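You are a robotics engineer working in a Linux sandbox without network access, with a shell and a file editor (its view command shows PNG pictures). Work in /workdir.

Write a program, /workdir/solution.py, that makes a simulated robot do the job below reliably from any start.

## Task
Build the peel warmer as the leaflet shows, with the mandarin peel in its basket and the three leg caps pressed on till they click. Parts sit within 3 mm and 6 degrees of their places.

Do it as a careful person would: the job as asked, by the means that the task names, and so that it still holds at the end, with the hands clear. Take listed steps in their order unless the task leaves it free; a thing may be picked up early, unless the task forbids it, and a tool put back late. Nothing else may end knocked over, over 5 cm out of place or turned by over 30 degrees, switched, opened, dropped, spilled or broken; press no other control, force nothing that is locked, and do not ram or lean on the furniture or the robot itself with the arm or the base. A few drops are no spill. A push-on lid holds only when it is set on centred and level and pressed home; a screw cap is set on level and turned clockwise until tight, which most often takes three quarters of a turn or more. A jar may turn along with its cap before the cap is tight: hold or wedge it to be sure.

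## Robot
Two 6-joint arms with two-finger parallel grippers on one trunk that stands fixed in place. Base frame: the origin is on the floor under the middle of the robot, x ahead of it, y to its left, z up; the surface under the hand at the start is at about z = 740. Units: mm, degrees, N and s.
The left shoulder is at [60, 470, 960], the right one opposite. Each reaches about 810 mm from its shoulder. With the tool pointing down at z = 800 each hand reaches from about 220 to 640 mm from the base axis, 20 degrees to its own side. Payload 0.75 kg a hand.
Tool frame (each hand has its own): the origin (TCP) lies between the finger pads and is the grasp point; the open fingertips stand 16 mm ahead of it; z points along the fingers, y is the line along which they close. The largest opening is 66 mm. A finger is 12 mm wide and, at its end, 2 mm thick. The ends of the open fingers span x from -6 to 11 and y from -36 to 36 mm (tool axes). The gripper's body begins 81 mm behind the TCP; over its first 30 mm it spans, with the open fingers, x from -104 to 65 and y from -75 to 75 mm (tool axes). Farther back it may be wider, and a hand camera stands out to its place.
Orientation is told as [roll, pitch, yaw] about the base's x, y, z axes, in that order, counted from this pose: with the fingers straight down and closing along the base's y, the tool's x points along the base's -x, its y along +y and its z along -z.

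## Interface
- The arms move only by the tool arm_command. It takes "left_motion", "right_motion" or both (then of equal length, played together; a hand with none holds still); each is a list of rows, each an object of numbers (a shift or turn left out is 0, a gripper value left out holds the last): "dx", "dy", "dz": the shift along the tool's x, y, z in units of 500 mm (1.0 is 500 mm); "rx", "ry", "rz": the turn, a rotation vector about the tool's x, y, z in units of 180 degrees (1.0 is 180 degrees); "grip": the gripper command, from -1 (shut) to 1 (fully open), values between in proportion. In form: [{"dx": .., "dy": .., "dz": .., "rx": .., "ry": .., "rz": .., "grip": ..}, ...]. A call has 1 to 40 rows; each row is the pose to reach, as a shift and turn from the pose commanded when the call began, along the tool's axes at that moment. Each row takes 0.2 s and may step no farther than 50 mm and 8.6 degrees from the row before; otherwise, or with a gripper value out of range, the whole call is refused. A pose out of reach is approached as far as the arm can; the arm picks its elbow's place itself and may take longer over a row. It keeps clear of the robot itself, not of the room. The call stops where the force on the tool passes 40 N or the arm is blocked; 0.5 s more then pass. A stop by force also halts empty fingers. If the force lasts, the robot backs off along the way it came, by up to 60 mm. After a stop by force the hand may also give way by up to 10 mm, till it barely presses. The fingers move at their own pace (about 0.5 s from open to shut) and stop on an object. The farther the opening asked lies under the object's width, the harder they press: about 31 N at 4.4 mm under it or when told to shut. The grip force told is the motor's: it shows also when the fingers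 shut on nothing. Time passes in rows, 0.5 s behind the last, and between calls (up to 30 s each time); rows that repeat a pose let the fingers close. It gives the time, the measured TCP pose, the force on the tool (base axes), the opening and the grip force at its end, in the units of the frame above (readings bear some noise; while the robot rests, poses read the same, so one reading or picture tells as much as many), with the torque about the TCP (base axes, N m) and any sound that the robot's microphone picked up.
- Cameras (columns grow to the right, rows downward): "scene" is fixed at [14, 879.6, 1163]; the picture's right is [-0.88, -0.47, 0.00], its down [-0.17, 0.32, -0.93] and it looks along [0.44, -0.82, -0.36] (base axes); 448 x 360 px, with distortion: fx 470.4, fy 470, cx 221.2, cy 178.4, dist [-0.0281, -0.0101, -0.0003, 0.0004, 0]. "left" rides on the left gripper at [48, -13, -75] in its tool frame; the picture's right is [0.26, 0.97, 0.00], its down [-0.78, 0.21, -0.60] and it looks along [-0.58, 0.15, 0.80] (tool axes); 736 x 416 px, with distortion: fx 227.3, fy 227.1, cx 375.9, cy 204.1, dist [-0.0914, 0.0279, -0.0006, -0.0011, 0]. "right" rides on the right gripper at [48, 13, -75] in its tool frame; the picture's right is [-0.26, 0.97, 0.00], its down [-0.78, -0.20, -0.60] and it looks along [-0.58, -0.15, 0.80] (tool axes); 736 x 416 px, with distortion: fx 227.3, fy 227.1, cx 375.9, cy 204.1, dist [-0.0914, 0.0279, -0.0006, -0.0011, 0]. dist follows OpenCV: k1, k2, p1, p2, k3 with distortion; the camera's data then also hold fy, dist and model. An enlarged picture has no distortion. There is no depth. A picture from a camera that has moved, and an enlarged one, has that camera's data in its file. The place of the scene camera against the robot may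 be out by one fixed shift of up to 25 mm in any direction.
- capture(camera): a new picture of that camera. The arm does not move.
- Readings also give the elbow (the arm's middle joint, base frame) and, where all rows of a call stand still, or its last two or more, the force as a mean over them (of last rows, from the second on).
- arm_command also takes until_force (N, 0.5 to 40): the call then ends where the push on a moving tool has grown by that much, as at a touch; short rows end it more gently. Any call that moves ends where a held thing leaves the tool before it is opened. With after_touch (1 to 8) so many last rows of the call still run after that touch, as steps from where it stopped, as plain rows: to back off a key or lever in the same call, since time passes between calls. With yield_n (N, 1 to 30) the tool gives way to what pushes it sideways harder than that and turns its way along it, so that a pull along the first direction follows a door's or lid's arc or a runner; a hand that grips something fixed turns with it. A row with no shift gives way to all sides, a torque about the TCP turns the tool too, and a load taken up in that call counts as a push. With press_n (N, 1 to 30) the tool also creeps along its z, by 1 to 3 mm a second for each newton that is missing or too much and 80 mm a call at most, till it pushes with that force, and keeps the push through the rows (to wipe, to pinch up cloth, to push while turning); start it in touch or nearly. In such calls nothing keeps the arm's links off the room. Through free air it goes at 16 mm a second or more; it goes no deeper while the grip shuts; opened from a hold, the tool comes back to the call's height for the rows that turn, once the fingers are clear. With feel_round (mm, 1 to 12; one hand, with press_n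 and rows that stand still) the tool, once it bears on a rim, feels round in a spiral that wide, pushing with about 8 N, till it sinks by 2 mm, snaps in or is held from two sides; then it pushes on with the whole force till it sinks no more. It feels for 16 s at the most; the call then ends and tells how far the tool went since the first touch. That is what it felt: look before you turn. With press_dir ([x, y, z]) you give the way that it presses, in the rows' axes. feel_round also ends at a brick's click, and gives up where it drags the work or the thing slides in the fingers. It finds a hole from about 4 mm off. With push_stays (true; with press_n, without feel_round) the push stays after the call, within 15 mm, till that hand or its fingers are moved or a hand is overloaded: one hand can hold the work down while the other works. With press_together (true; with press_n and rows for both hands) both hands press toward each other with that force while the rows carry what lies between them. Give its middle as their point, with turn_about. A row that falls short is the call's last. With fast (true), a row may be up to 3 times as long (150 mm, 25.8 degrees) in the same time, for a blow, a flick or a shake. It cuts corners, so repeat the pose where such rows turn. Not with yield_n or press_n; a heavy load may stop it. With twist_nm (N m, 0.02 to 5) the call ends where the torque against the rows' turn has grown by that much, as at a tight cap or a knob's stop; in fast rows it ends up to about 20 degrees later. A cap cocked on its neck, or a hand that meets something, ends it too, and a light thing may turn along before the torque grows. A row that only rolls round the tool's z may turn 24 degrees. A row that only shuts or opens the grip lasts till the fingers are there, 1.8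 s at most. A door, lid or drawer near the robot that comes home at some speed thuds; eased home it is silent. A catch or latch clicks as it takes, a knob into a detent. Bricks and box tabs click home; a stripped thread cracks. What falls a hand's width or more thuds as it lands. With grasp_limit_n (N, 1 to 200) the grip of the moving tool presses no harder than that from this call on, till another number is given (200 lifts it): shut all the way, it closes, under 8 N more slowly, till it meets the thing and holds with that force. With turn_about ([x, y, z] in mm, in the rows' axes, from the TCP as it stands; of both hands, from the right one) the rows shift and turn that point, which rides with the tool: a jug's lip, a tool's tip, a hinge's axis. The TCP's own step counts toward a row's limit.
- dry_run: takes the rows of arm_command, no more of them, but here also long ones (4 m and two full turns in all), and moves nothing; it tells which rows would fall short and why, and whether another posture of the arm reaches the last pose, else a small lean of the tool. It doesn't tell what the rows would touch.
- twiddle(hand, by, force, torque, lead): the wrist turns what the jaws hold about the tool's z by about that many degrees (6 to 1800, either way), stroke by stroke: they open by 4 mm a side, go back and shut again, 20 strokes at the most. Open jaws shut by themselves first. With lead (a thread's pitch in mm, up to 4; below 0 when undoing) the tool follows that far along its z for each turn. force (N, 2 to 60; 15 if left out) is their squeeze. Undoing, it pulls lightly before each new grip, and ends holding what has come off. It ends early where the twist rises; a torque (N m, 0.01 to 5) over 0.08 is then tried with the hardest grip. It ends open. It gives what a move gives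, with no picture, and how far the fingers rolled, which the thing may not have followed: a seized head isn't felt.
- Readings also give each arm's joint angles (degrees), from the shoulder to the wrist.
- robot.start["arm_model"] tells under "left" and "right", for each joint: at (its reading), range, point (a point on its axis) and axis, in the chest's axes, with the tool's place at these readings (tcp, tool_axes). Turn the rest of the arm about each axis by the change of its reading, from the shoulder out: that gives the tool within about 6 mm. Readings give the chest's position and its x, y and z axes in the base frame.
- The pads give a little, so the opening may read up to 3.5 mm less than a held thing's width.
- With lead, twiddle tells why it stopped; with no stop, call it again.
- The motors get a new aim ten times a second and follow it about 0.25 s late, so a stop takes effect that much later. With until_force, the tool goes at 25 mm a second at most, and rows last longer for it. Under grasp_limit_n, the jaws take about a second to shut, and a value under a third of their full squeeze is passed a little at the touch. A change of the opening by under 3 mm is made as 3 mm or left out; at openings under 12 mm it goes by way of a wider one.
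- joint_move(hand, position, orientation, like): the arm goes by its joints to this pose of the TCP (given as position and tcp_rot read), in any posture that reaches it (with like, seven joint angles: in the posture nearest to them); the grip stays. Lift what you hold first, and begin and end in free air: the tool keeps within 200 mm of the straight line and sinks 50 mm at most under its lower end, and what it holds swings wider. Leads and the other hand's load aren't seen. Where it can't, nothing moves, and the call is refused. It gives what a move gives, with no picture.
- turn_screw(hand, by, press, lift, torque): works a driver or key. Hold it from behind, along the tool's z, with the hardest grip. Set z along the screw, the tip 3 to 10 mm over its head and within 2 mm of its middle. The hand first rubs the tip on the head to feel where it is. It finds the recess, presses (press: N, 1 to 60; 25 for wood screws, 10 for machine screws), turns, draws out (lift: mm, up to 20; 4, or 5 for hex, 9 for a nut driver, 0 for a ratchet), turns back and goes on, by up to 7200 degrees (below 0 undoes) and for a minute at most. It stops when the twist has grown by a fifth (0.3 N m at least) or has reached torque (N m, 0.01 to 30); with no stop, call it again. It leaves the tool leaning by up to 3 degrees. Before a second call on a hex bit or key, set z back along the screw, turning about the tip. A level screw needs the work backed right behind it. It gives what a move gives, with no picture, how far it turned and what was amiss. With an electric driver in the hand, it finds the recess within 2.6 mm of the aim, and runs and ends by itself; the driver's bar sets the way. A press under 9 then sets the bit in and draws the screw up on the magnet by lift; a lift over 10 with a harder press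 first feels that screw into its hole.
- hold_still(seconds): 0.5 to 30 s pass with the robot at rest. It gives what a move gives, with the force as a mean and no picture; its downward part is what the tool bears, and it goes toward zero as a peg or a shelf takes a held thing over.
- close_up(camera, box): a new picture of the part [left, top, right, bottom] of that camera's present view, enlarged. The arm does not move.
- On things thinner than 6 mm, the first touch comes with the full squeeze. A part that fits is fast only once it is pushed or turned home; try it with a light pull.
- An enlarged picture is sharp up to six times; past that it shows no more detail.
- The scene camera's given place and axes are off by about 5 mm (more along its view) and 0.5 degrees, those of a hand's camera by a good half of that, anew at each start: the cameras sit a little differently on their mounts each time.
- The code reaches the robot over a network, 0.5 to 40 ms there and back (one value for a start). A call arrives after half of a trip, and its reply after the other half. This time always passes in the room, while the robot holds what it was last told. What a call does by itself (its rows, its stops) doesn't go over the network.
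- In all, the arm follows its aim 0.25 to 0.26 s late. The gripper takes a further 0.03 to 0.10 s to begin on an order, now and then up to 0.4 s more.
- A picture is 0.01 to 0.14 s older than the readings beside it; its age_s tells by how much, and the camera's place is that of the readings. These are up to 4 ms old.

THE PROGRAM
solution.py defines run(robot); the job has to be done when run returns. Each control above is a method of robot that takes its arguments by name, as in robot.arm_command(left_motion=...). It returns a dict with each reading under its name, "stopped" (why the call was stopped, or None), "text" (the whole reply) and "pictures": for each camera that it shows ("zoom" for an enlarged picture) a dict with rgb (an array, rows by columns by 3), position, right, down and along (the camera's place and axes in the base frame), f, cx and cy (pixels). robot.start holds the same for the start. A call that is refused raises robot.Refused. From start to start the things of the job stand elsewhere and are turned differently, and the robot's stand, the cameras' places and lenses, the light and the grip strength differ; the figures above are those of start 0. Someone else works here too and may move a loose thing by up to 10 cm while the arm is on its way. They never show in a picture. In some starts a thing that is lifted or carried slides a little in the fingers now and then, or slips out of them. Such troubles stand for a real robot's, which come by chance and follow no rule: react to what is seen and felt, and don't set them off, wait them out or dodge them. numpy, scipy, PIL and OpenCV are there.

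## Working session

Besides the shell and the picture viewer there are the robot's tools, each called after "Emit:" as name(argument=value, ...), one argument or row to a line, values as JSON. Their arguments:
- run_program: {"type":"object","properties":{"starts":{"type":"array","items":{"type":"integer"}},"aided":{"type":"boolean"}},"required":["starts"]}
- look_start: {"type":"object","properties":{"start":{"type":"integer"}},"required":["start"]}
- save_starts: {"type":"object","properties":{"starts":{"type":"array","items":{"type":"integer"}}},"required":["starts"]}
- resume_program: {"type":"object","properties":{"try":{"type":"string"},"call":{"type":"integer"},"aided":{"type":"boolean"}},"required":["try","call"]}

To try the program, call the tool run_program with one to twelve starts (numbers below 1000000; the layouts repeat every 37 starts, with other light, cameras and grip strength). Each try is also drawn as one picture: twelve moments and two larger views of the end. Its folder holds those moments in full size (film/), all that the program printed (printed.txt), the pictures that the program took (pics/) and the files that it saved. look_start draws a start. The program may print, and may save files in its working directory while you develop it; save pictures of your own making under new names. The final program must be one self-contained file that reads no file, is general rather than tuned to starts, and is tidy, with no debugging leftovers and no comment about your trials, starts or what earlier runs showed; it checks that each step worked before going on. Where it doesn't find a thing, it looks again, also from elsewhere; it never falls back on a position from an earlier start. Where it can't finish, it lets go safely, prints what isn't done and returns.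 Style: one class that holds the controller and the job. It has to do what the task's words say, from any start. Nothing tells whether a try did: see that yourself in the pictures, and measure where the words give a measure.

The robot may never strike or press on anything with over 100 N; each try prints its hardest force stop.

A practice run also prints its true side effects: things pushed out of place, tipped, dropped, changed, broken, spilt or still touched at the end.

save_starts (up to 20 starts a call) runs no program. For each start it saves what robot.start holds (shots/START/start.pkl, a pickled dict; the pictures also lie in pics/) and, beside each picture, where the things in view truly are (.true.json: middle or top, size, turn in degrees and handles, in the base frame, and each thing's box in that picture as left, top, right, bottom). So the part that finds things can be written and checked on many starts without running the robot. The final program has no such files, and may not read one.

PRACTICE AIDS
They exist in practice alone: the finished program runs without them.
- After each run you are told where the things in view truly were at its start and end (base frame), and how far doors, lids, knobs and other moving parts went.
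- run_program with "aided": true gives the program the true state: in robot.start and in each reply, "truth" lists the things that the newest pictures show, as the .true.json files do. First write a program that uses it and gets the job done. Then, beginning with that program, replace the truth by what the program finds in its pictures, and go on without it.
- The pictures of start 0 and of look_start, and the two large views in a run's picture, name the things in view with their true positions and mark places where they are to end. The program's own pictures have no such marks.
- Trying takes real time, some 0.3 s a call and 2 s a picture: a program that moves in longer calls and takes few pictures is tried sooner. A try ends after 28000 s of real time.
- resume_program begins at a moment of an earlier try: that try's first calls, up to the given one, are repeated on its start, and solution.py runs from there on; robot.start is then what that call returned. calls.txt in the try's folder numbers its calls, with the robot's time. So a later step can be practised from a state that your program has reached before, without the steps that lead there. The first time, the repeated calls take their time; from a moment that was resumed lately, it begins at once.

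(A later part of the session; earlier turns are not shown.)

View /workdir/runs/036_start36/film.png

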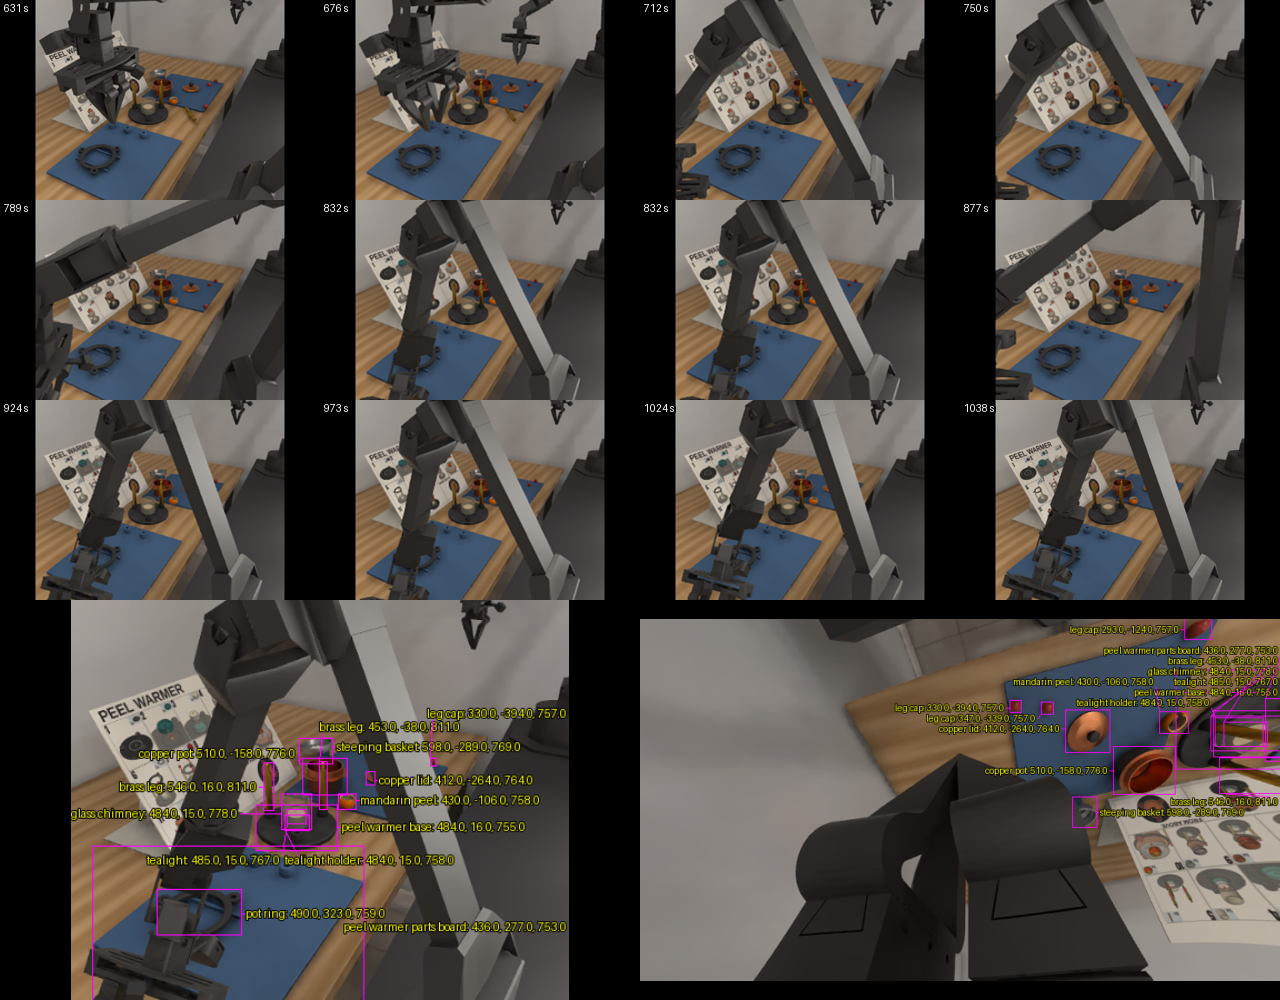

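```bash
cd /workdir && wc -l src/*.py && cat src/g_act.py
```

```text
   83 src/a_geom.py
  290 src/b_vis.py
   53 src/c_shapes.py
  161 src/c_tint.py
   76 src/d_grip.py
  147 src/d_kin.py
  152 src/e_ctl.py
  341 src/f_look.py
  122 src/f_plan.py
  399 src/g_act.py
    4 src/h_run.py
 1828 total

    # ---- Plans

    def carrier(self, thing):
        """The part that a part goes onto."""
        return next(other for other in self.parts if other.kind == thing.mate)

    def seat(self, thing):
        """Where a part is to end, on its carrier as that was last seen."""
        carrier = self.carrier(thing)
        return pose(apply(carrier.frame, [*thing.place, thing.seat - carrier.seat]), about_z(heading(self.base.frame)))

    def is_seated(self, thing, aside=2.8, above=2.5, tilt=4):
        miss = middle_of(thing) - apply(self.seat(thing), EZ * thing.solid.height / 2)
        return np.hypot(*miss[:2]) < aside and abs(miss[2]) < above and tilt_of(thing.frame) < tilt

    def is_near_seat(self, thing):
        return self.is_seated(thing, 15, 30, 40)

    def picks(self, arm, thing):
        """The ways to take hold of a part where it lies, easiest first. Those that were tried before come later."""
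        tilt, options = tilt_of(thing.frame), []
        if tilt > 5 and thing.kind != "ring":
            level = np.cross(EZ, thing.frame[:3, 2]) @ thing.frame[:3, :3]
            thing.frame = thing.frame @ pose(rotation=about_z(np.degrees(np.arctan2(-level[0], level[1]))))
        leans = (-20, -10, 0, 10, 20, 30, 40, 45, 50, 55, 60) if tilt < 45 else range(-175, 176, 5)
        azimuths = (0, 180) if 45 < tilt < 135 else range(0, 360, 15)
        for lean, side, azimuth in product(leans, (1, -1) if thing.hold[0] else (0,), azimuths):
            hold = grasp(thing.kind, lean, side, azimuth, lying=tilt > 45)
            tool = thing.frame @ hold
            if tool[2, 2] < -0.48 and not (thing.kind == "ring" and abs((azimuth + 90 * side) % 120 - 60) > 20):
                cost = self.effort(arm, tool, thing.width + 2 * thing.gap, rise=30)
                cost += 2 * sum(angle_of(inverse(failed) @ tool) < 25 for failed in thing.tried) ** 2
                if cost < np.inf:
                    options.append(Record(hold=hold, lean=lean, side=side, azimuth=azimuth, cost=cost))
        return sorted(options, key=lambda option: option.cost)

    def placing(self, arm, thing, grip, leeway=0.0):
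        """The easiest way to seat a part with some grip: its cost, and where the part is let go, from its seat."""
        seat, best = self.seat(thing), (np.inf, None)
        for drop in range(0, 46, 5) if thing.kind == "peel" else (0,):
            for spin in range(0, 360, 120 if thing.kind == "ring" else 12):
                end = pose(drop * EZ, about_z(spin))
                tool = seat @ end @ inverse(grip)
                cost = self.effort(arm, tool, thing.width + 7, thing.entry + 30, [thing], leeway) + drop / 2
                best = min(best, (cost, end), key=lambda option: option[0])
        return best

    def plan(self, arm, thing):
        """The easiest hold that serves both to pick a part up and to seat it: its cost, and the hold."""
        placings, best = {}, (np.inf, None)
        for option in self.picks(arm, thing):
            if option.cost >= best[0]:
                break
            key = (option.lean, option.side, option.azimuth % 120 if thing.kind == "ring" else 0)
            if key not in placings:
                usable = -20 <= option.lean <= (70 if thing.kind == "leg" else 60)
                placings[key] = self.placing(arm, thing, inverse(option.hold))[0] if usable else np.inf
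            cost = option.cost + placings[key] + ((option.lean - 22) / 20) ** 2
            best = min(best, (cost, option.hold), key=lambda option: option[0])
        return best

    def free_spots(self, arm, thing):
        """A few places on flat, free ground near a part, within an arm's reach. For an upright part they suit the
        arm that is nearer to its seat."""
        taker = self.arm_for(self.seat(thing)[:3, 3]) if tilt_of(thing.origin) < 45 else arm
        own, other, moved = (np.linalg.norm((GRID - point)[..., :2], axis=2)
                             for point in (arm.shoulder, taker.shoulder, thing.origin[:3, 3]))
        room = np.max([distance_transform_edt(self.ground == level) for level in (0, BOARD)], axis=0) * CELL
        for near in self.others(thing):
            room = np.minimum(room, np.linalg.norm((GRID - middle_of(near))[..., :2], axis=2) - near.solid.radius - 12)
        size = max(thing.solid.radius, thing.solid.height / 2)
        cost = np.abs(other - 410) + 3 * np.maximum(own - 600, 0) + 0.3 * moved + 3 * np.maximum(size + 40 - room, 0)
        cost[room < size + 6] = np.inf
        spots = []
        while len(spots) < 4 and cost.min() < np.inf:
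            cell = np.unravel_index(cost.argmin(), cost.shape)
            spots.append(GRID[cell] + (self.table + self.ground[cell] - self.dip) * EZ)
            cost[np.linalg.norm(GRID - GRID[cell], axis=2) < 60] = np.inf
        return spots

    def resting(self, arm, thing, grip, spots, leeway=0.0):
        """The easiest way to put a part down with some grip, upright if that can be, or else lying crosswise to the
        arm, so that it can be stood up next: its cost and the part's pose."""
        across, best = unit(grip[1, :3] * [1, 1, 0]), (np.inf, None)
        tips = (90, -90) if thing.kind == "leg" else (0, 90, -90) if thing.kind in ROLLERS else (0,)
        for tip, spin in product(tips, range(0, 360, 20)):
            rotation = about_z(spin) @ turn(across * np.radians(tip))
            body = (thing.solid.hull - EZ * thing.solid.height / 2) @ rotation.T
            for rank, spot in enumerate(spots):
                frame = pose(spot - EZ * body[:, 2].min() - rotation[:, 2] * thing.solid.height / 2, rotation)
                tool = frame @ inverse(grip)
                if tool[2, 2] < -0.55:
                    cost = self.effort(arm, tool, thing.width + 7, 30, [thing], leeway) + 0.3 * rank
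                    if tip:
                        cost += 30 + abs(angle(rotation[:, 2], (arm.shoulder - spot) * [1, 1, 0]) - 70) / 5
                    best = min(best, (cost, frame), key=lambda option: option[0])
        return best

    def plan_righting(self, arm, thing):
        """The easiest hold by which a part can be put down in a better way or place: its cost, and the hold."""
        spots, restings, best = self.free_spots(arm, thing), {}, (np.inf, None)
        for option in self.picks(arm, thing):
            key = (option.lean, option.side)
            if key not in restings:
                restings[key] = self.resting(arm, thing, inverse(option.hold), spots)[0]
            best = min(best, (option.cost + restings[key], option.hold), key=lambda option: option[0])
        return best

    # ---- Handling

    def grip_at(self, arm, thing, hold):
        """Bring the fingers round a thing, measuring it on the way, and shut them."""
        self.set_fingers(arm, thing.width + 2 * thing.gap)
        for back in (60, 25):
            (self.travel if back == 60 else self.slide)(arm, backed(thing.frame @ hold, back), rest=3)
            before = thing.frame
            if not self.track(arm, thing, (3, 1.5)) or np.linalg.norm((thing.frame - before)[:3, 3]) > 15:
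                raise RuntimeError("it is not where it was")
        tool = thing.frame @ hold
        for back in (15, 7, 2):
            self.steer(arm, backed(tool, back))
        self.settle(arm, tool, within=(0.9, 0.7))
        self.set_fingers(arm, 0, thing.squeeze)
        if not thing.width - 8 < arm.width < thing.width + 5:
            raise RuntimeError("the fingers did not close on it")

    def pick(self, arm, thing, hold):
        self.grip_at(arm, thing, hold)
        tool = tool_at(arm, arm.q)
        thing.grip, thing.origin, arm.held = inverse(tool) @ thing.frame, thing.frame, thing
        if thing.kind == "leg":
            for height in (3, 7, 12, 17):
                self.steer(arm, shifted(tool, height * EZ), thing.grip[:3, 3])
        self.slide(arm, shifted(tool, 35 * EZ), rest=3)
        self.check_hold(arm)

    def check_hold(self, arm):
        """Measure how the held part lies in the fingers."""
        thing = arm.held
        if arm.width < thing.width - 8 or not self.track(arm, thing, (2, 4)) and thing.kind != "peel":
            raise RuntimeError("it is not seen in the fingers")

    def lower(self, arm, tool, point, force):
        """Let a point of a held part down to its place, giving way sideways and pushing lightly where it sticks.
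        Tells how far above that place it has come to rest."""
        start = tool_at(arm, arm.q)
        miss, behind, push = apply(start, point) - apply(tool, point), 0.0, 0.0
        tool = shifted(start, -miss)
        while miss[2] > (0.6 if behind < 2 else 1.3):
            stuck = behind > 5
            if stuck and push >= force:
                break
            step = 0.0 if stuck else np.clip(miss[2], 1.5, 3.0)
            wanted = np.r_[0.4 * miss[:2], miss[2] - step]
            after = wanted + self.steer(arm, shifted(tool, wanted), point, push=1.6 * stuck)
            sunk, miss = miss[2] - after[2], after
            behind, push = max(0.0, behind + step - sunk), max(0.0, push + 1.6 * stuck - sunk / 2)
        return miss[2]

    def centre(self, arm, thing):
        """Shift a nested part through its play toward the base's axis, so that the plays do not add up."""
        self.relax(arm)
        self.sight(arm, thing)
        if self.track(arm, thing, (2, 4)):
            aside = (self.base.frame - thing.frame)[:3, 3] * [1, 1, 0]
            self.settle(arm, shifted(tool_at(arm, arm.q), aside), thing.grip[:3, 3], (0.9, 2.0))

    def press(self, arm, point):
        """Push straight down, harder and harder, until it clicks."""
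        start = tool_at(arm, arm.q)
        for _ in range(12):
            sunk = (apply(tool_at(arm, arm.q), point) - apply(start, point))[2]
            if self.clicked or np.linalg.norm(arm.force) > 33 or sunk < -12:
                break
            self.steer(arm, shifted(start, sunk * EZ), point, push=4.0)

    def press_cap(self, cap):
        """Press a cap that is on its pin with the tips of the shut fingers."""
        top, options = apply(cap.frame, cap.solid.height * EZ), []
        for arm, turn_by, lean in product(self.arms.values(), range(-60, 61, 20), (0, 10, 20, 30, 40)):
            tip = np.array([min(lean / 4, 4), 0, 16])
            rotation = leaning(bearing(arm, top) + turn_by, lean)
            tool = pose(top - rotation @ tip, rotation)
            options.append((self.effort(arm, tool, 0, 30, [cap]) + lean / 20, arm, tool, tip))
        cost, arm, tool, tip = min(options, key=lambda option: option[0])
        if cost == np.inf:
            raise RuntimeError("there is no way to press it")
        self.set_fingers(arm, 0)
        self.travel(arm, backed(tool, 70))
        if not self.track(arm, cap, (3, 1.5)):
            raise RuntimeError("it is not where it was")
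        tool = shifted(tool, apply(cap.frame, cap.solid.height * EZ) - top)
        self.slide(arm, shifted(tool, 10 * EZ))
        self.settle(arm, shifted(tool, 4 * EZ), tip)
        self.clicked = False
        self.lower(arm, shifted(tool, -11 * EZ), tip, 8)
        self.press(arm, tip)
        self.relax(arm)
        self.slide(arm, backed(shifted(tool, 15 * EZ), 50), rest=3)
        return self.clicked or self.track(arm, cap, (2, 2)) and self.is_seated(cap)

    def let_go(self, arm):
        thing = arm.held
        self.relax(arm)
        arm.held = None
        self.set_fingers(arm, thing.width + 7)
        tool = tool_at(arm, arm.q)
        self.steer(arm, backed(tool, 5))
        self.slide(arm, backed(tool, 60), rest=3)

    def sight(self, arm, thing):
        """Measure the base, and the part that another goes onto. Tells whether either was seen."""
        seen, carrier = self.track(arm, self.base, (3, 0.5)), self.carrier(thing)
        return carrier is not self.base and self.track(arm, carrier, (1.2 if seen else 3, 0.4)) or seen

    def put_on(self, arm, thing):
        """Carry a held part to its seat, line it up by sight and set it in. Where it sticks, lift it and aim anew."""
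        def above(height, aside=(0, 0)):
            return shifted(self.seat(thing) @ end, [*aside, max(height - end[2, 3], 0)]) @ inverse(thing.grip)

        for first in (True, False):
            end = self.placing(arm, thing, thing.grip, leeway=2.0)[1]
            if end is None:
                raise RuntimeError("it cannot be seated as it lies in the fingers")
            self.travel(arm, above(thing.entry + 35))
            self.check_hold(arm)
            if self.sight(arm, thing) or not first:
                break
            self.find_base_again(arm)
        self.slide(arm, above(thing.entry + 16), rest=3)
        for aside in SEARCH_PATTERN:
            for height in (thing.entry + 9, thing.entry + 4):
                self.check_hold(arm)
                self.sight(arm, thing)
                self.settle(arm, above(height, aside), thing.grip[:3, 3], (0.8, 2.0))
            self.settle(arm, above(thing.entry + 1.5, aside), thing.grip[:3, 3], (0.45, 1.5))
            self.clicked = False
            left = self.lower(arm, above(0, aside), thing.grip[:3, 3], {"peel": 0, "cap": 8}.get(thing.kind, 4))
            if left < thing.entered:
                if thing.kind == "cap":
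                    self.press(arm, thing.grip[:3, 3])
                if thing.kind in ("pot", "basket", "lid"):
                    self.centre(arm, thing)
                return self.let_go(arm)
            self.relax(arm)
            self.slide(arm, shifted(tool_at(arm, arm.q), (thing.entry + 22 - left) * EZ))
            self.slide(arm, above(thing.entry + 14), rest=3)
        raise RuntimeError("it does not go in")

    def put_down(self, arm, thing):
        """Put a held part on free ground, or else back where it was."""
        frame = self.resting(arm, thing, thing.grip, self.free_spots(arm, thing), leeway=1.0)[1]
        if frame is None or thing.kind == "leg" and tilt_of(thing.origin) < 10:
            frame = thing.origin
        tool, point = frame @ inverse(thing.grip), thing.grip[:3, 3]
        self.travel(arm, shifted(tool, 45 * EZ))
        self.slide(arm, shifted(tool, 22 * EZ))
        self.settle(arm, shifted(tool, 19 * EZ), point)
        self.lower(arm, shifted(tool, -1.5 * EZ), point, 1)
        self.let_go(arm)
        thing.fallen = thing.fallen or tilt_of(frame) > 45

    def recover(self, arm):
        """Get a hand clear after a setback, putting down what it still holds."""
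        thing = arm.held
        if thing and (arm.width < thing.width - 8 or arm.slipped or thing.hold[0] and not self.track(arm, thing, (2, 4))):
            thing.fallen, arm.held = True, None
            if not self.is_near_seat(thing):
                self.lose(thing)
        if arm.held:
            self.slide(arm, shifted(tool_at(arm, arm.q), 30 * EZ))
            self.take_aim(arm)
            self.track(arm, thing, (2, 4))
            self.put_down(arm, thing)
        elif not arm.parked:
            if tool_at(arm, arm.q)[2, 3] < self.table + 200:
                self.set_fingers(arm, max(arm.opening, arm.width + 10))
                self.slide(arm, backed(tool_at(arm, arm.q), 40))
            self.take_aim(arm)

    # ---- The job

    def peel_is_in(self, arm, peel):
        """Whether a warm colour is seen at the bottom of the grey basket."""
        basket = self.carrier(peel)
        self.set_fingers(arm, 0)
        self.go_look(arm, self.viewpoints(arm, middle_of(basket), (200, 240, 280)), lambda o: o.strain + 30 * o.sight[2])
        self.sight(arm, peel)
        view = self.close_look(arm, basket)
        steps = range(-24, 25, 3)
        places = apply(basket.frame, [(x, y, z) for x, y, z in product(steps, steps, (4, 12, 20)) if np.hypot(x, y) < 25])
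        places = places[~hidden_by_solid(basket.solid, basket.frame, places, view.frame[:3, 3])]
        red, _, blue = sample(view.tone, project(view, places)[0][None])[0].T
        return np.ptp(np.percentile(red - blue, [10, 88])) > 0.18

    def sits(self, arm, thing):
        """Check that a part is in its seat. A cap that is on its pin but has not clicked is pressed home."""
        if thing.kind == "peel":
            return self.peel_is_in(arm, thing)
        if thing.kind == "cap" and self.clicked:
            return True
        self.sight(arm, thing)
        before, thing.frame = thing.frame, self.seat(thing)
        if self.track(arm, thing, (2, 2), strict=True):
            if thing.kind == "cap" and self.is_seated(thing, 5, 12, 25):
                return self.press_cap(thing)
            if self.is_seated(thing):
                return True
        thing.frame = before
        return False

    def mount(self, thing):
        """One attempt at a part: seat it, or put it down so that it can be seated. Tells whether it sits."""
        may_sit = thing.fallen and (thing.frame is None or self.is_near_seat(thing))
        if may_sit or self.base.last is not None:
            arm = self.arm_for(middle_of(self.base))
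            self.find_base_again(arm)
            if may_sit and self.sits(arm, thing):
                return True
        arm = self.inspect(thing)
        if thing.kind == "cap" and self.is_seated(thing, 5, 12, 25):
            return self.press_cap(thing)
        if self.is_near_seat(thing) and self.sits(arm, thing):
            return True
        thing.origin = thing.frame
        for plan in (self.plan, self.plan_righting):
            _, hold, arm = min(((*plan(arm, thing), arm) for arm in self.arms.values()), key=lambda option: option[0])
            if hold is not None:
                break
        else:
            raise RuntimeError("there is no way to take it")
        thing.tried.append(thing.frame @ hold)
        self.pick(arm, thing, hold)
        if plan == self.plan_righting:
            self.put_down(arm, thing)
            return False
        self.put_on(arm, thing)
        thing.fallen = True
        return self.sits(arm, thing)

    def next_part(self, kind):
        """A loose part of some kind. Legs and caps go first to the socket that is farthest from their arm."""
        loose = [thing for thing in self.parts if thing.kind == kind and thing.home is None]
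        thing = min(loose, key=lambda t: np.inf if t.frame is None else t.frame[0, 3])
        if kind in ("leg", "cap"):
            shoulder = self.arms["left" if kind == "leg" else "right"].shoulder
            taken = [other.place for other in self.parts if other.kind == kind and other.home is not None]
            thing.place = max(set(SOCKETS) - set(taken),
                              key=lambda place: np.linalg.norm(apply(self.base.frame, [*place, 0]) - shoulder))
        return thing

    def get_clear(self):
        """Free both hands; where a held part cannot be put down, try again, and at last just let it go."""
        for arm in self.arms.values():
            for last in (False, False, True):
                try:
                    if last and arm.held:
                        self.let_go(arm)
                    self.recover(arm)
                    break
                except self.setbacks as setback:
                    print(f"{arm.hand} hand: {setback}")

    def fit_part(self, thing):
        self.clicked = False
        while thing.attempts < 12:
            try:
                if self.mount(thing):
                    thing.home = pose([*thing.place, thing.seat])
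                    return self.move_base(self.base.frame)
                print(f"{thing.name}: not seated yet")
            except self.setbacks as setback:
                print(f"{thing.name}: {setback}")
                self.get_clear()
            thing.attempts += 1
        raise RuntimeError(f"the {thing.name} could not be fitted")

    def build(self):
        self.get_ready()
        point = self.base.frame[:3, 3] + 50 * EX
        self.look_over(self.arm_for(point), point, (360, 400), slope=0.35)
        self.find(self.parts)
        for kind in [thing.kind for thing in self.parts[1:]]:
            self.fit_part(self.next_part(kind))

    def run(self):
        try:
            self.build()
        except self.setbacks as setback:
            print(f"Giving up: {setback}")
            self.get_clear()
        for arm in self.arms.values():
            try:
                self.park(arm)
            except self.setbacks as setback:
                print(f"{arm.hand} hand: {setback}")
        missing = [thing.name for thing in self.parts if thing.home is None]
        print("Not fitted: " + ", ".join(missing) if missing else "The peel warmer is built.")
```

```bash
cd /workdir && cat src/e_ctl.py src/f_plan.py src/d_grip.py
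```

```text
class PeelWarmerJob:
    """The arm controller and the job."""

    def __init__(self, robot):
        self.robot = robot
        self.setbacks = (RuntimeError, ValueError, cv2.error, robot.Refused)
        self.arms = {hand: self.describe_arm(hand) for hand in HANDS}
        self.table = 740.0
        self.ground = np.full(GRID.shape[:2], np.nan)
        self.relief = np.full(GRID.shape[:2], BOARD)
        self.dip = 0.0
        self.span = (-570.0, 570.0)
        self.leaflet = None
        self.sightings = []
        self.parts = [Record(kind=kind, solid=SHAPES[kind], frame=None, grip=None, home=None, last=None, fallen=False,
                             share=0.0, place=(0, 0), origin=None, attempts=0, tried=[], **vars(PARTS[kind]))
                      for kind in PARTS for _ in range(3 if kind in ("leg", "cap") else 1)]
        self.base = self.parts[0]
        self.base.home = np.eye(4)
        self.stands = []
        self.clicked = False
        self.read(robot.start)

    @property
    def things(self):
        """All that is known to be on the table."""
        return [thing for thing in self.parts + self.stands if thing.frame is not None]

    @property
    def assembly(self):
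        """The base with all that is seated on it, as one thing."""
        members = [(thing.solid, thing.home) for thing in self.parts if thing.home is not None]
        return Record(kind="base", solid=compound(members), frame=self.base.frame)

    # ---- Arms

    def describe_arm(self, hand):
        start = self.robot.start
        model = start["arm_model"][hand]
        shoulder, elbow, wrist = (np.array(model["point"][k]) for k in (1, 3, 5))
        links = np.linalg.norm([elbow - shoulder, wrist - elbow, model["tcp"] - wrist], axis=1)
        tool, camera = self.read_pose(start, hand), self.picture_pose(start["pictures"][hand])
        mount = pose(CAMERA_PLACES[hand], tool[:3, :3].T @ camera[:3, :3])
        return Record(hand=hand, shoulder=shoulder + start["chest position"], links=links, mount=mount, eye=mount,
                      bias=(camera - tool @ mount)[:3, 3], trim=np.zeros(16), aim=None, way=np.zeros(6), opening=66.0, held=None, wood=None, parked=False,
                      slipped=False)

    @staticmethod
    def read_pose(reading, hand):
        rotation = Rotation.from_euler("xyz", reading[hand + "_tcp_rot"], degrees=True).as_matrix()
        return pose(reading[hand + "_position"], rotation @ TOOL_DOWN)

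    @staticmethod
    def picture_pose(picture):
        axes = np.array([picture["right"], picture["down"], picture["along"]]).T
        return pose(picture["position"], Rotation.from_matrix(axes).as_matrix())

    def read(self, reading):
        for hand, arm in self.arms.items():
            self.set_joints(arm, solve_joints(arm, shifted(self.read_pose(reading, hand), arm.bias)))
            arm.width = reading[hand + "_gripper_width"]
            arm.force = np.array(reading[hand + "_ft_force"])
        self.clicked |= any(sound in str(reading.get("heard")) for sound in ("snap", "click"))
        return reading

    @staticmethod
    def set_joints(arm, q):
        arm.q = q
        if arm.held:
            arm.held.frame = tool_at(arm, q) @ arm.held.grip

    def take_aim(self, arm):
        """Give the motors a known aim at the arm's present place."""
        aim = forward(arm, arm.q + lag(arm, arm.q).mean(axis=0))
        angles = Rotation.from_matrix(aim[:3, :3] @ TOOL_DOWN).as_euler("xyz", degrees=True)
        self.read(self.robot.joint_move(hand=arm.hand, position=aim[:3, 3].tolist(), orientation=angles.tolist()))
        arm.aim = solve_joints(arm, aim)

    def send(self, arm, aims, pace=45.0, rest=2, **options):
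        """Lead the motors through some joint aims, at most pace (mm) in a row, and let them rest."""
        rows, last, arm.parked = [], arm.aim, False
        for aim in aims:
            count = 1
            while True:
                steps = [last + (aim - last) * k / count for k in range(count + 1)]
                frames = [forward(arm, q) for q in steps]
                moves = np.array([twist_to(a, b) for a, b in zip(frames, frames[1:])])
                excess = max(np.linalg.norm(moves[:, :3], axis=1).max() / pace,
                             np.degrees(np.linalg.norm(moves[:, 3:], axis=1).max()) / 8,
                             np.degrees(np.abs(aim - last).max()) / count / 12)
                if excess <= 1:
                    break
                count = int(np.ceil(count * excess))
            rows += steps[1:]
            last = aim
        rows += [last] * rest
        while rows:
            origin, batch = inverse(forward(arm, arm.aim)), []
            for q in rows[:40]:
                step = origin @ forward(arm, q)
                if batch and angle_of(step) > 150:
                    break
                values = np.r_[step[:3, 3] / 500, turn_vector(step[:3, :3]) / np.pi, arm.opening / 33 - 1]
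                batch.append(dict(zip(("dx", "dy", "dz", "rx", "ry", "rz", "grip"), values.tolist())))
            reply = self.read(self.robot.arm_command(**{arm.hand + "_motion": batch}, **options))
            arm.aim, rows = rows[len(batch) - 1], rows[len(batch):]
            arm.slipped = "left the tool" in (reply["stopped"] or "")
            if reply["stopped"]:
                arm.aim = arm.q
                raise RuntimeError(reply["stopped"])
        if rest and np.abs(arm.aim - arm.q).max() > np.radians(8):
            self.take_aim(arm)
            raise RuntimeError("the arm does not get there")

    def drive(self, arm, path, pace=45.0, rest=2):
        """Bring the readings along a joint path. Each aim leads its joint by the lag that friction causes."""
        aims, last, lead = [], arm.q, np.clip(arm.aim - arm.q, *lag(arm, arm.q))
        for q in path:
            way = np.clip((q - last) / np.radians(0.1), -1, 1)
            backward, onward = lag(arm, q)
            lead = lead + np.abs(way) * (np.where(way > 0, onward, backward) - lead)
            aims.append(q + lead)
            arm.way, last = np.where(np.abs(way) > 0.5, np.sign(way), arm.way), q
        self.send(arm, aims, pace, rest)

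    def steer(self, arm, tool, point=PAD * EZ, slack=1.0, push=0.0):
        """One small, exact step toward a tool pose, with a further push (N) straight down if asked."""
        step = fine_step(arm, tool, point, slack)
        step += push * -jacobian(arm, arm.q, apply(tool, point))[2] / STIFFNESS
        play = 0.8 * np.ptp(lag(arm, arm.q), axis=0) * np.sign(step) * (step * arm.way < 0)
        arm.way = np.where(step != 0, np.sign(step), arm.way)
        self.send(arm, [arm.aim + step + play], pace=6, rest=1)
        return apply(tool_at(arm, arm.q), point) - apply(tool, point)

    def settle(self, arm, tool, point=PAD * EZ, within=(0.4, 1.5)):
        """Steer a point of the tool to its place, within some millimetres sideways and in height."""
        for _ in range(7):
            now = tool_at(arm, arm.q)
            miss = apply(now, point) - apply(tool, point)
            if np.hypot(*miss[:2]) < within[0] and abs(miss[2]) < within[1] and angle_of(inverse(now) @ tool) < 1.5:
                break
            self.steer(arm, tool, point, within[1] / within[0])

    def relax(self, arm):
        """Stop pushing."""
        self.send(arm, [arm.q + np.clip(arm.aim - arm.q, *lag(arm, arm.q))], rest=1)

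    def set_fingers(self, arm, opening, squeeze=200):
        arm.opening = float(min(opening, 66))
        self.send(arm, [], rest=3 if opening else 8 if squeeze < 30 else 5, grasp_limit_n=squeeze)

    # ---- Paths

    def ground_at(self, points):
        """The ground's height over the table, less the dip that the last inspected part has shown."""
        cells = np.round((points[:, :2] - GRID[0, 0, :2]) / CELL).astype(int)
        return self.relief[tuple(np.clip(cells, 0, np.array(self.relief.shape) - 1).T)] - self.dip

    def gaps(self, tool, opening, held=None, skip=()):
        """The distances, up to 30 mm, from the hand and what it holds to the robot's platform, the table's ends,
        the ground, the leaflet and each thing."""
        points = np.concatenate([*both_fingers(FINGER, opening), BODY])
        if held is not None:
            points = np.r_[points, np.c_[apply(held.grip, held.solid.hull), np.zeros(len(held.solid.hull))]]
        points, margins = apply(tool, points[:, :3]), points[:, 3]
        height = points[:, 2] - self.table
        inboard = np.minimum(points[:, 1] - self.span[0], self.span[1] - points[:, 1])
        off_platform = (points - self.arms["left"].shoulder - PLATFORM_EDGE)[:, ::2].max(axis=1)
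        gaps = [(gap - margins).min() for gap in (off_platform, inboard, height - self.ground_at(points))]
        if self.leaflet is not None:
            foot, right, left = self.leaflet
            beside = np.maximum(right - points[:, 1], points[:, 1] - left)
            gaps.append((np.maximum(foot + 0.55 * height - points[:, 0], beside) - margins).min())
        for thing in self.things:
            if thing is held or any(thing is other for other in skip):
                continue
            local, solid = apply(inverse(thing.frame), points), thing.solid
            rough = np.max([np.hypot(local[:, 0], local[:, 1]) - solid.radius, local[:, 2] - solid.height, -local[:, 2]], 0)
            near = rough - margins < 30
            if near.any():
                gaps.append((distance_to(solid, thing.frame, points[near]) - margins[near]).min())
        return np.minimum(gaps, 30)

    def clearance(self, arm, tool):
        return self.gaps(tool, max(arm.opening, arm.width), arm.held).min()

    def effort(self, arm, tool, opening, rise=0.0, skip=(), leeway=0.0):
        """How awkward and how crowded it is to bring the open fingers to a pose and away again."""
        postures = [joints_for(arm, way) for way in (tool, backed(tool, 60), shifted(tool, rise * EZ))]
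        cost = max(strain(q) for q in postures)
        if cost > 10 + 2 * leeway or np.abs(postures[0] - postures[1]).max() > 0.9:
            return np.inf
        gaps = self.gaps(tool, opening, skip=skip) + leeway
        if gaps.min() < 0.3 or any(self.gaps(backed(tool, d), opening, skip=skip).min() + leeway < 1 for d in (12, 30, 55)):
            return np.inf
        return cost + (8 / (gaps + 1) - 0.25).sum()

    def raised(self, arm, q, height):
        """The posture with the tool at least this high, drawn in toward the shoulder as far as that needs."""
        tool = tool_at(arm, q)
        if tool[2, 3] >= height:
            return q
        tool[2, 3] = height
        inward = unit((arm.shoulder - tool[:3, 3] + 200 * tool[:3, 2]) * [1, 1, 0])
        for distance in range(0, 200, 10):
            lifted = joints_for(arm, shifted(tool, distance * inward))
            if lifted[2] > min(q[2], np.radians(25)):
                break
        return np.clip(lifted, JOINT_LOW, JOINT_HIGH)

    def route(self, arm, goal):
        """Joint waypoints to a posture: up, across and down, as low as leaves room. While a part is missing,
        the way passes over its height."""
        def room(q):
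            return self.clearance(arm, tool_at(arm, q))

        def least(a, b):
            count = int(np.abs(b - a).max() / np.radians(3)) + 2
            return min(room(a + (b - a) * k / count) for k in range(1, count))

        wanted, best = min(20, room(arm.q) + 12, room(goal) + 12), (-np.inf, None)
        below = 45 + (arm.held.solid.height if arm.held else 0)
        lowest = max((below + thing.solid.height for thing in self.parts if thing.frame is None), default=0)
        for height in (lowest, *range(max(60, int(lowest) + 30), 380, 30)):
            up, over = (self.raised(arm, q, self.table + height) for q in (arm.q, goal))
            if height > lowest and up is arm.q and over is goal:
                continue
            gap = least(up, over)
            path = [q for q in (up, over) if q is not arm.q and q is not goal] + [goal]
            if gap >= wanted:
                return path
            best = max(best, (gap, path), key=lambda option: option[0])
        return best[1]

    def travel(self, arm, tool, rest=3):
        for other in self.arms.values():
            if other is not arm:
                self.park(other)
        self.drive(arm, self.route(arm, joints_for(arm, tool)), 30 if arm.held else 45, rest)

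    def slide(self, arm, tool, pace=15.0, rest=1):
        """Move the fingers along a straight line to a pose."""
        start = tool_at(arm, arm.q)
        twist = twist_to(start, tool)
        count = int(np.linalg.norm(twist[:3]) / 20) + 1
        self.drive(arm, [joints_for(arm, nudged(start, twist * k / count)) for k in range(1, count + 1)], pace, rest)

    def park(self, arm):
        if not arm.parked:
            rest = pose([arm.shoulder[0] + 230, arm.shoulder[1], self.table + 300], TOOL_DOWN)
            self.drive(arm, self.route(arm, joints_for(arm, rest)), rest=0)
            arm.parked = True

    def viewpoints(self, arm, point, distances, turns=range(-90, 91, 15), leans=range(-10, 51, 10), spins=(0,)):
        """Reachable poses from which the hand's camera sees a point clear of the fingers."""
        ray = arm.eye[:3, :3] @ unit([0, -0.5, 1])
        for distance, yaw, lean, spin in product(distances, turns, leans, spins):
            rotation = leaning(bearing(arm, point) + yaw, lean) @ about_z(spin)
            tool = pose(point - rotation @ (distance * ray + arm.eye[:3, 3]), rotation)
            q = joints_for(arm, tool)
            if strain(q) < 8:
                yield Record(tool=tool, q=q, sight=rotation @ ray, distance=distance, strain=strain(q))

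    def go_look(self, arm, options, cost):
        """Go to the viewpoint of least cost that leaves the hand enough room."""
        for option in sorted(options, key=cost):
            if self.clearance(arm, option.tool) >= 28:
                return self.travel(arm, option.tool)
        raise RuntimeError("no place to look from")

    def arm_for(self, point):
        return min(self.arms.values(), key=lambda arm: np.linalg.norm(arm.shoulder - point))


def finger_section(z, x_low, x_high, thickness):
    """Corners of a finger's cross-section, with y counted outward from the pad at the tip. The pads toe in."""
    inner = 0.102 * (16 - z)
    return [(x, y, z) for x in (x_low, x_high) for y in (inner, inner + thickness)]


def block(x, y, z):
    return [(a, b, c) for a in x for b in y for c in z]


def cloud(corners, spacing):
    """Points over the outside of a body between two four-cornered sections."""
    first, second = np.reshape(corners, (2, 2, 2, 3)).astype(float)
    counts = [int(np.ceil(np.linalg.norm(d, axis=-1).max() / spacing)) + 1
              for d in (second - first, np.r_[first[1] - first[0], second[1] - second[0]], second[:, 1] - second[:, 0])]
    u, v, w = (g.reshape(-1, 1) for g in np.meshgrid(*(np.linspace(0, 1, n) for n in counts)))
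    box = first[..., None, :] * (1 - u) + second[..., None, :] * u
    side = box[0] * (1 - v) + box[1] * v
    points = (side[0] * (1 - w) + side[1] * w)[(np.c_[u, v, w] % 1 == 0).any(axis=1)]
    return np.c_[points, np.full(len(points), 0.3 * spacing)]


TIP, KNUCKLE = finger_section(16, -5.03, 5.03, 1.63), finger_section(-5, -12.7, 9, 9.2)
WAIST, BULGE = finger_section(-33, -23, 14.3, 18.8), finger_section(-44, -27, 22, 23.5)
ROOT, SLIDER = finger_section(-56, -28, 22, 25), finger_section(-76, -23, 16, 23)
FINGER = np.r_[cloud(TIP + KNUCKLE, 3) - [0, 0, 0, 0.9], cloud(KNUCKLE + WAIST, 7), cloud(BULGE + SLIDER, 14)]
BODY = np.concatenate([cloud(block(*box), 16) for box in (
    ((-23, 18), (-78, 78), (-76, -105)), ((22, 60), (-22, 22), (-70, -92)), ((-104, -30), (-26, 26), (-90, -130)),
    ((-26, 26), (-26, 26), (-110, -230)))])


def tip_offset(opening):
    return max(0.0, opening / 2 - 0.1)


def both_fingers(points, opening):
    outward = np.array(points, float)
    outward[:, 1] += tip_offset(opening)
    mirrored = outward.copy()
    mirrored[:, 1] *= -1
    return outward, mirrored


def finger_hulls(tool, opening, margin=1.0):
    """The fingers as convex bodies that hide things from the hand's camera."""
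    return [ConvexHull(apply(tool, corners)).equations - [0, 0, 0, margin]
            for piece in (TIP + WAIST, WAIST + BULGE + ROOT + SLIDER) for corners in both_fingers(piece, opening)]


def finger_wire(opening, eye):
    """The straight edges of both fingers that the hand's camera sees."""
    apex, fork = (-1.33, 1.8, -1.55), [(5.25, 5.35, -36.3), (-17.8, 6.4, -46.6)]
    ends = [(TIP[0], TIP[2]), (TIP[0], WAIST[0]), (TIP[2], WAIST[2]), (TIP[3], WAIST[3]), (apex, fork[0]), (apex, fork[1])]
    points, tangents = [], []
    for a, b in np.array(ends, float):
        steps = np.arange(0.5, np.linalg.norm(b - a), 0.8)[:, None]
        for side, sign in zip(both_fingers(a + steps * unit(b - a), opening), (1, -1)):
            points.append(side)
            tangents.append(np.tile(unit(b - a) * [1, sign, 1], (len(side), 1)))
    points, tangents = np.concatenate(points), np.concatenate(tangents)
    seen = ~np.any([hidden_by_hull(hull, points, eye) for hull in finger_hulls(np.eye(4), opening, -0.15)], axis=0)
    return Record(wire=(points[seen], tangents[seen], np.ones(seen.sum())), members=(), radius=25.0, height=20.0)


def distance_to(solid, frame, points):
    """Signed distances from points to a solid."""
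    local = apply(inverse(frame), points)
    ox, oy, r0, z0, r1, z1 = solid.faces.T[:6]
    dr, dz = r1 - r0, z1 - z0
    u, w = np.hypot(local[:, :1] - ox, local[:, 1:2] - oy) - r0, local[:, 2:] - z0
    along = np.clip((u * dr + w * dz) / (dr * dr + dz * dz), 0, 1)
    distance = np.hypot(u - along * dr, w - along * dz).min(axis=1)
    beneath = ((u >= 0) != (u >= dr)) & ((u * dz - w * dr) * dr > 0)
    return np.where((beneath * np.sign(dr)).sum(axis=1) < 0, -distance, distance)
```

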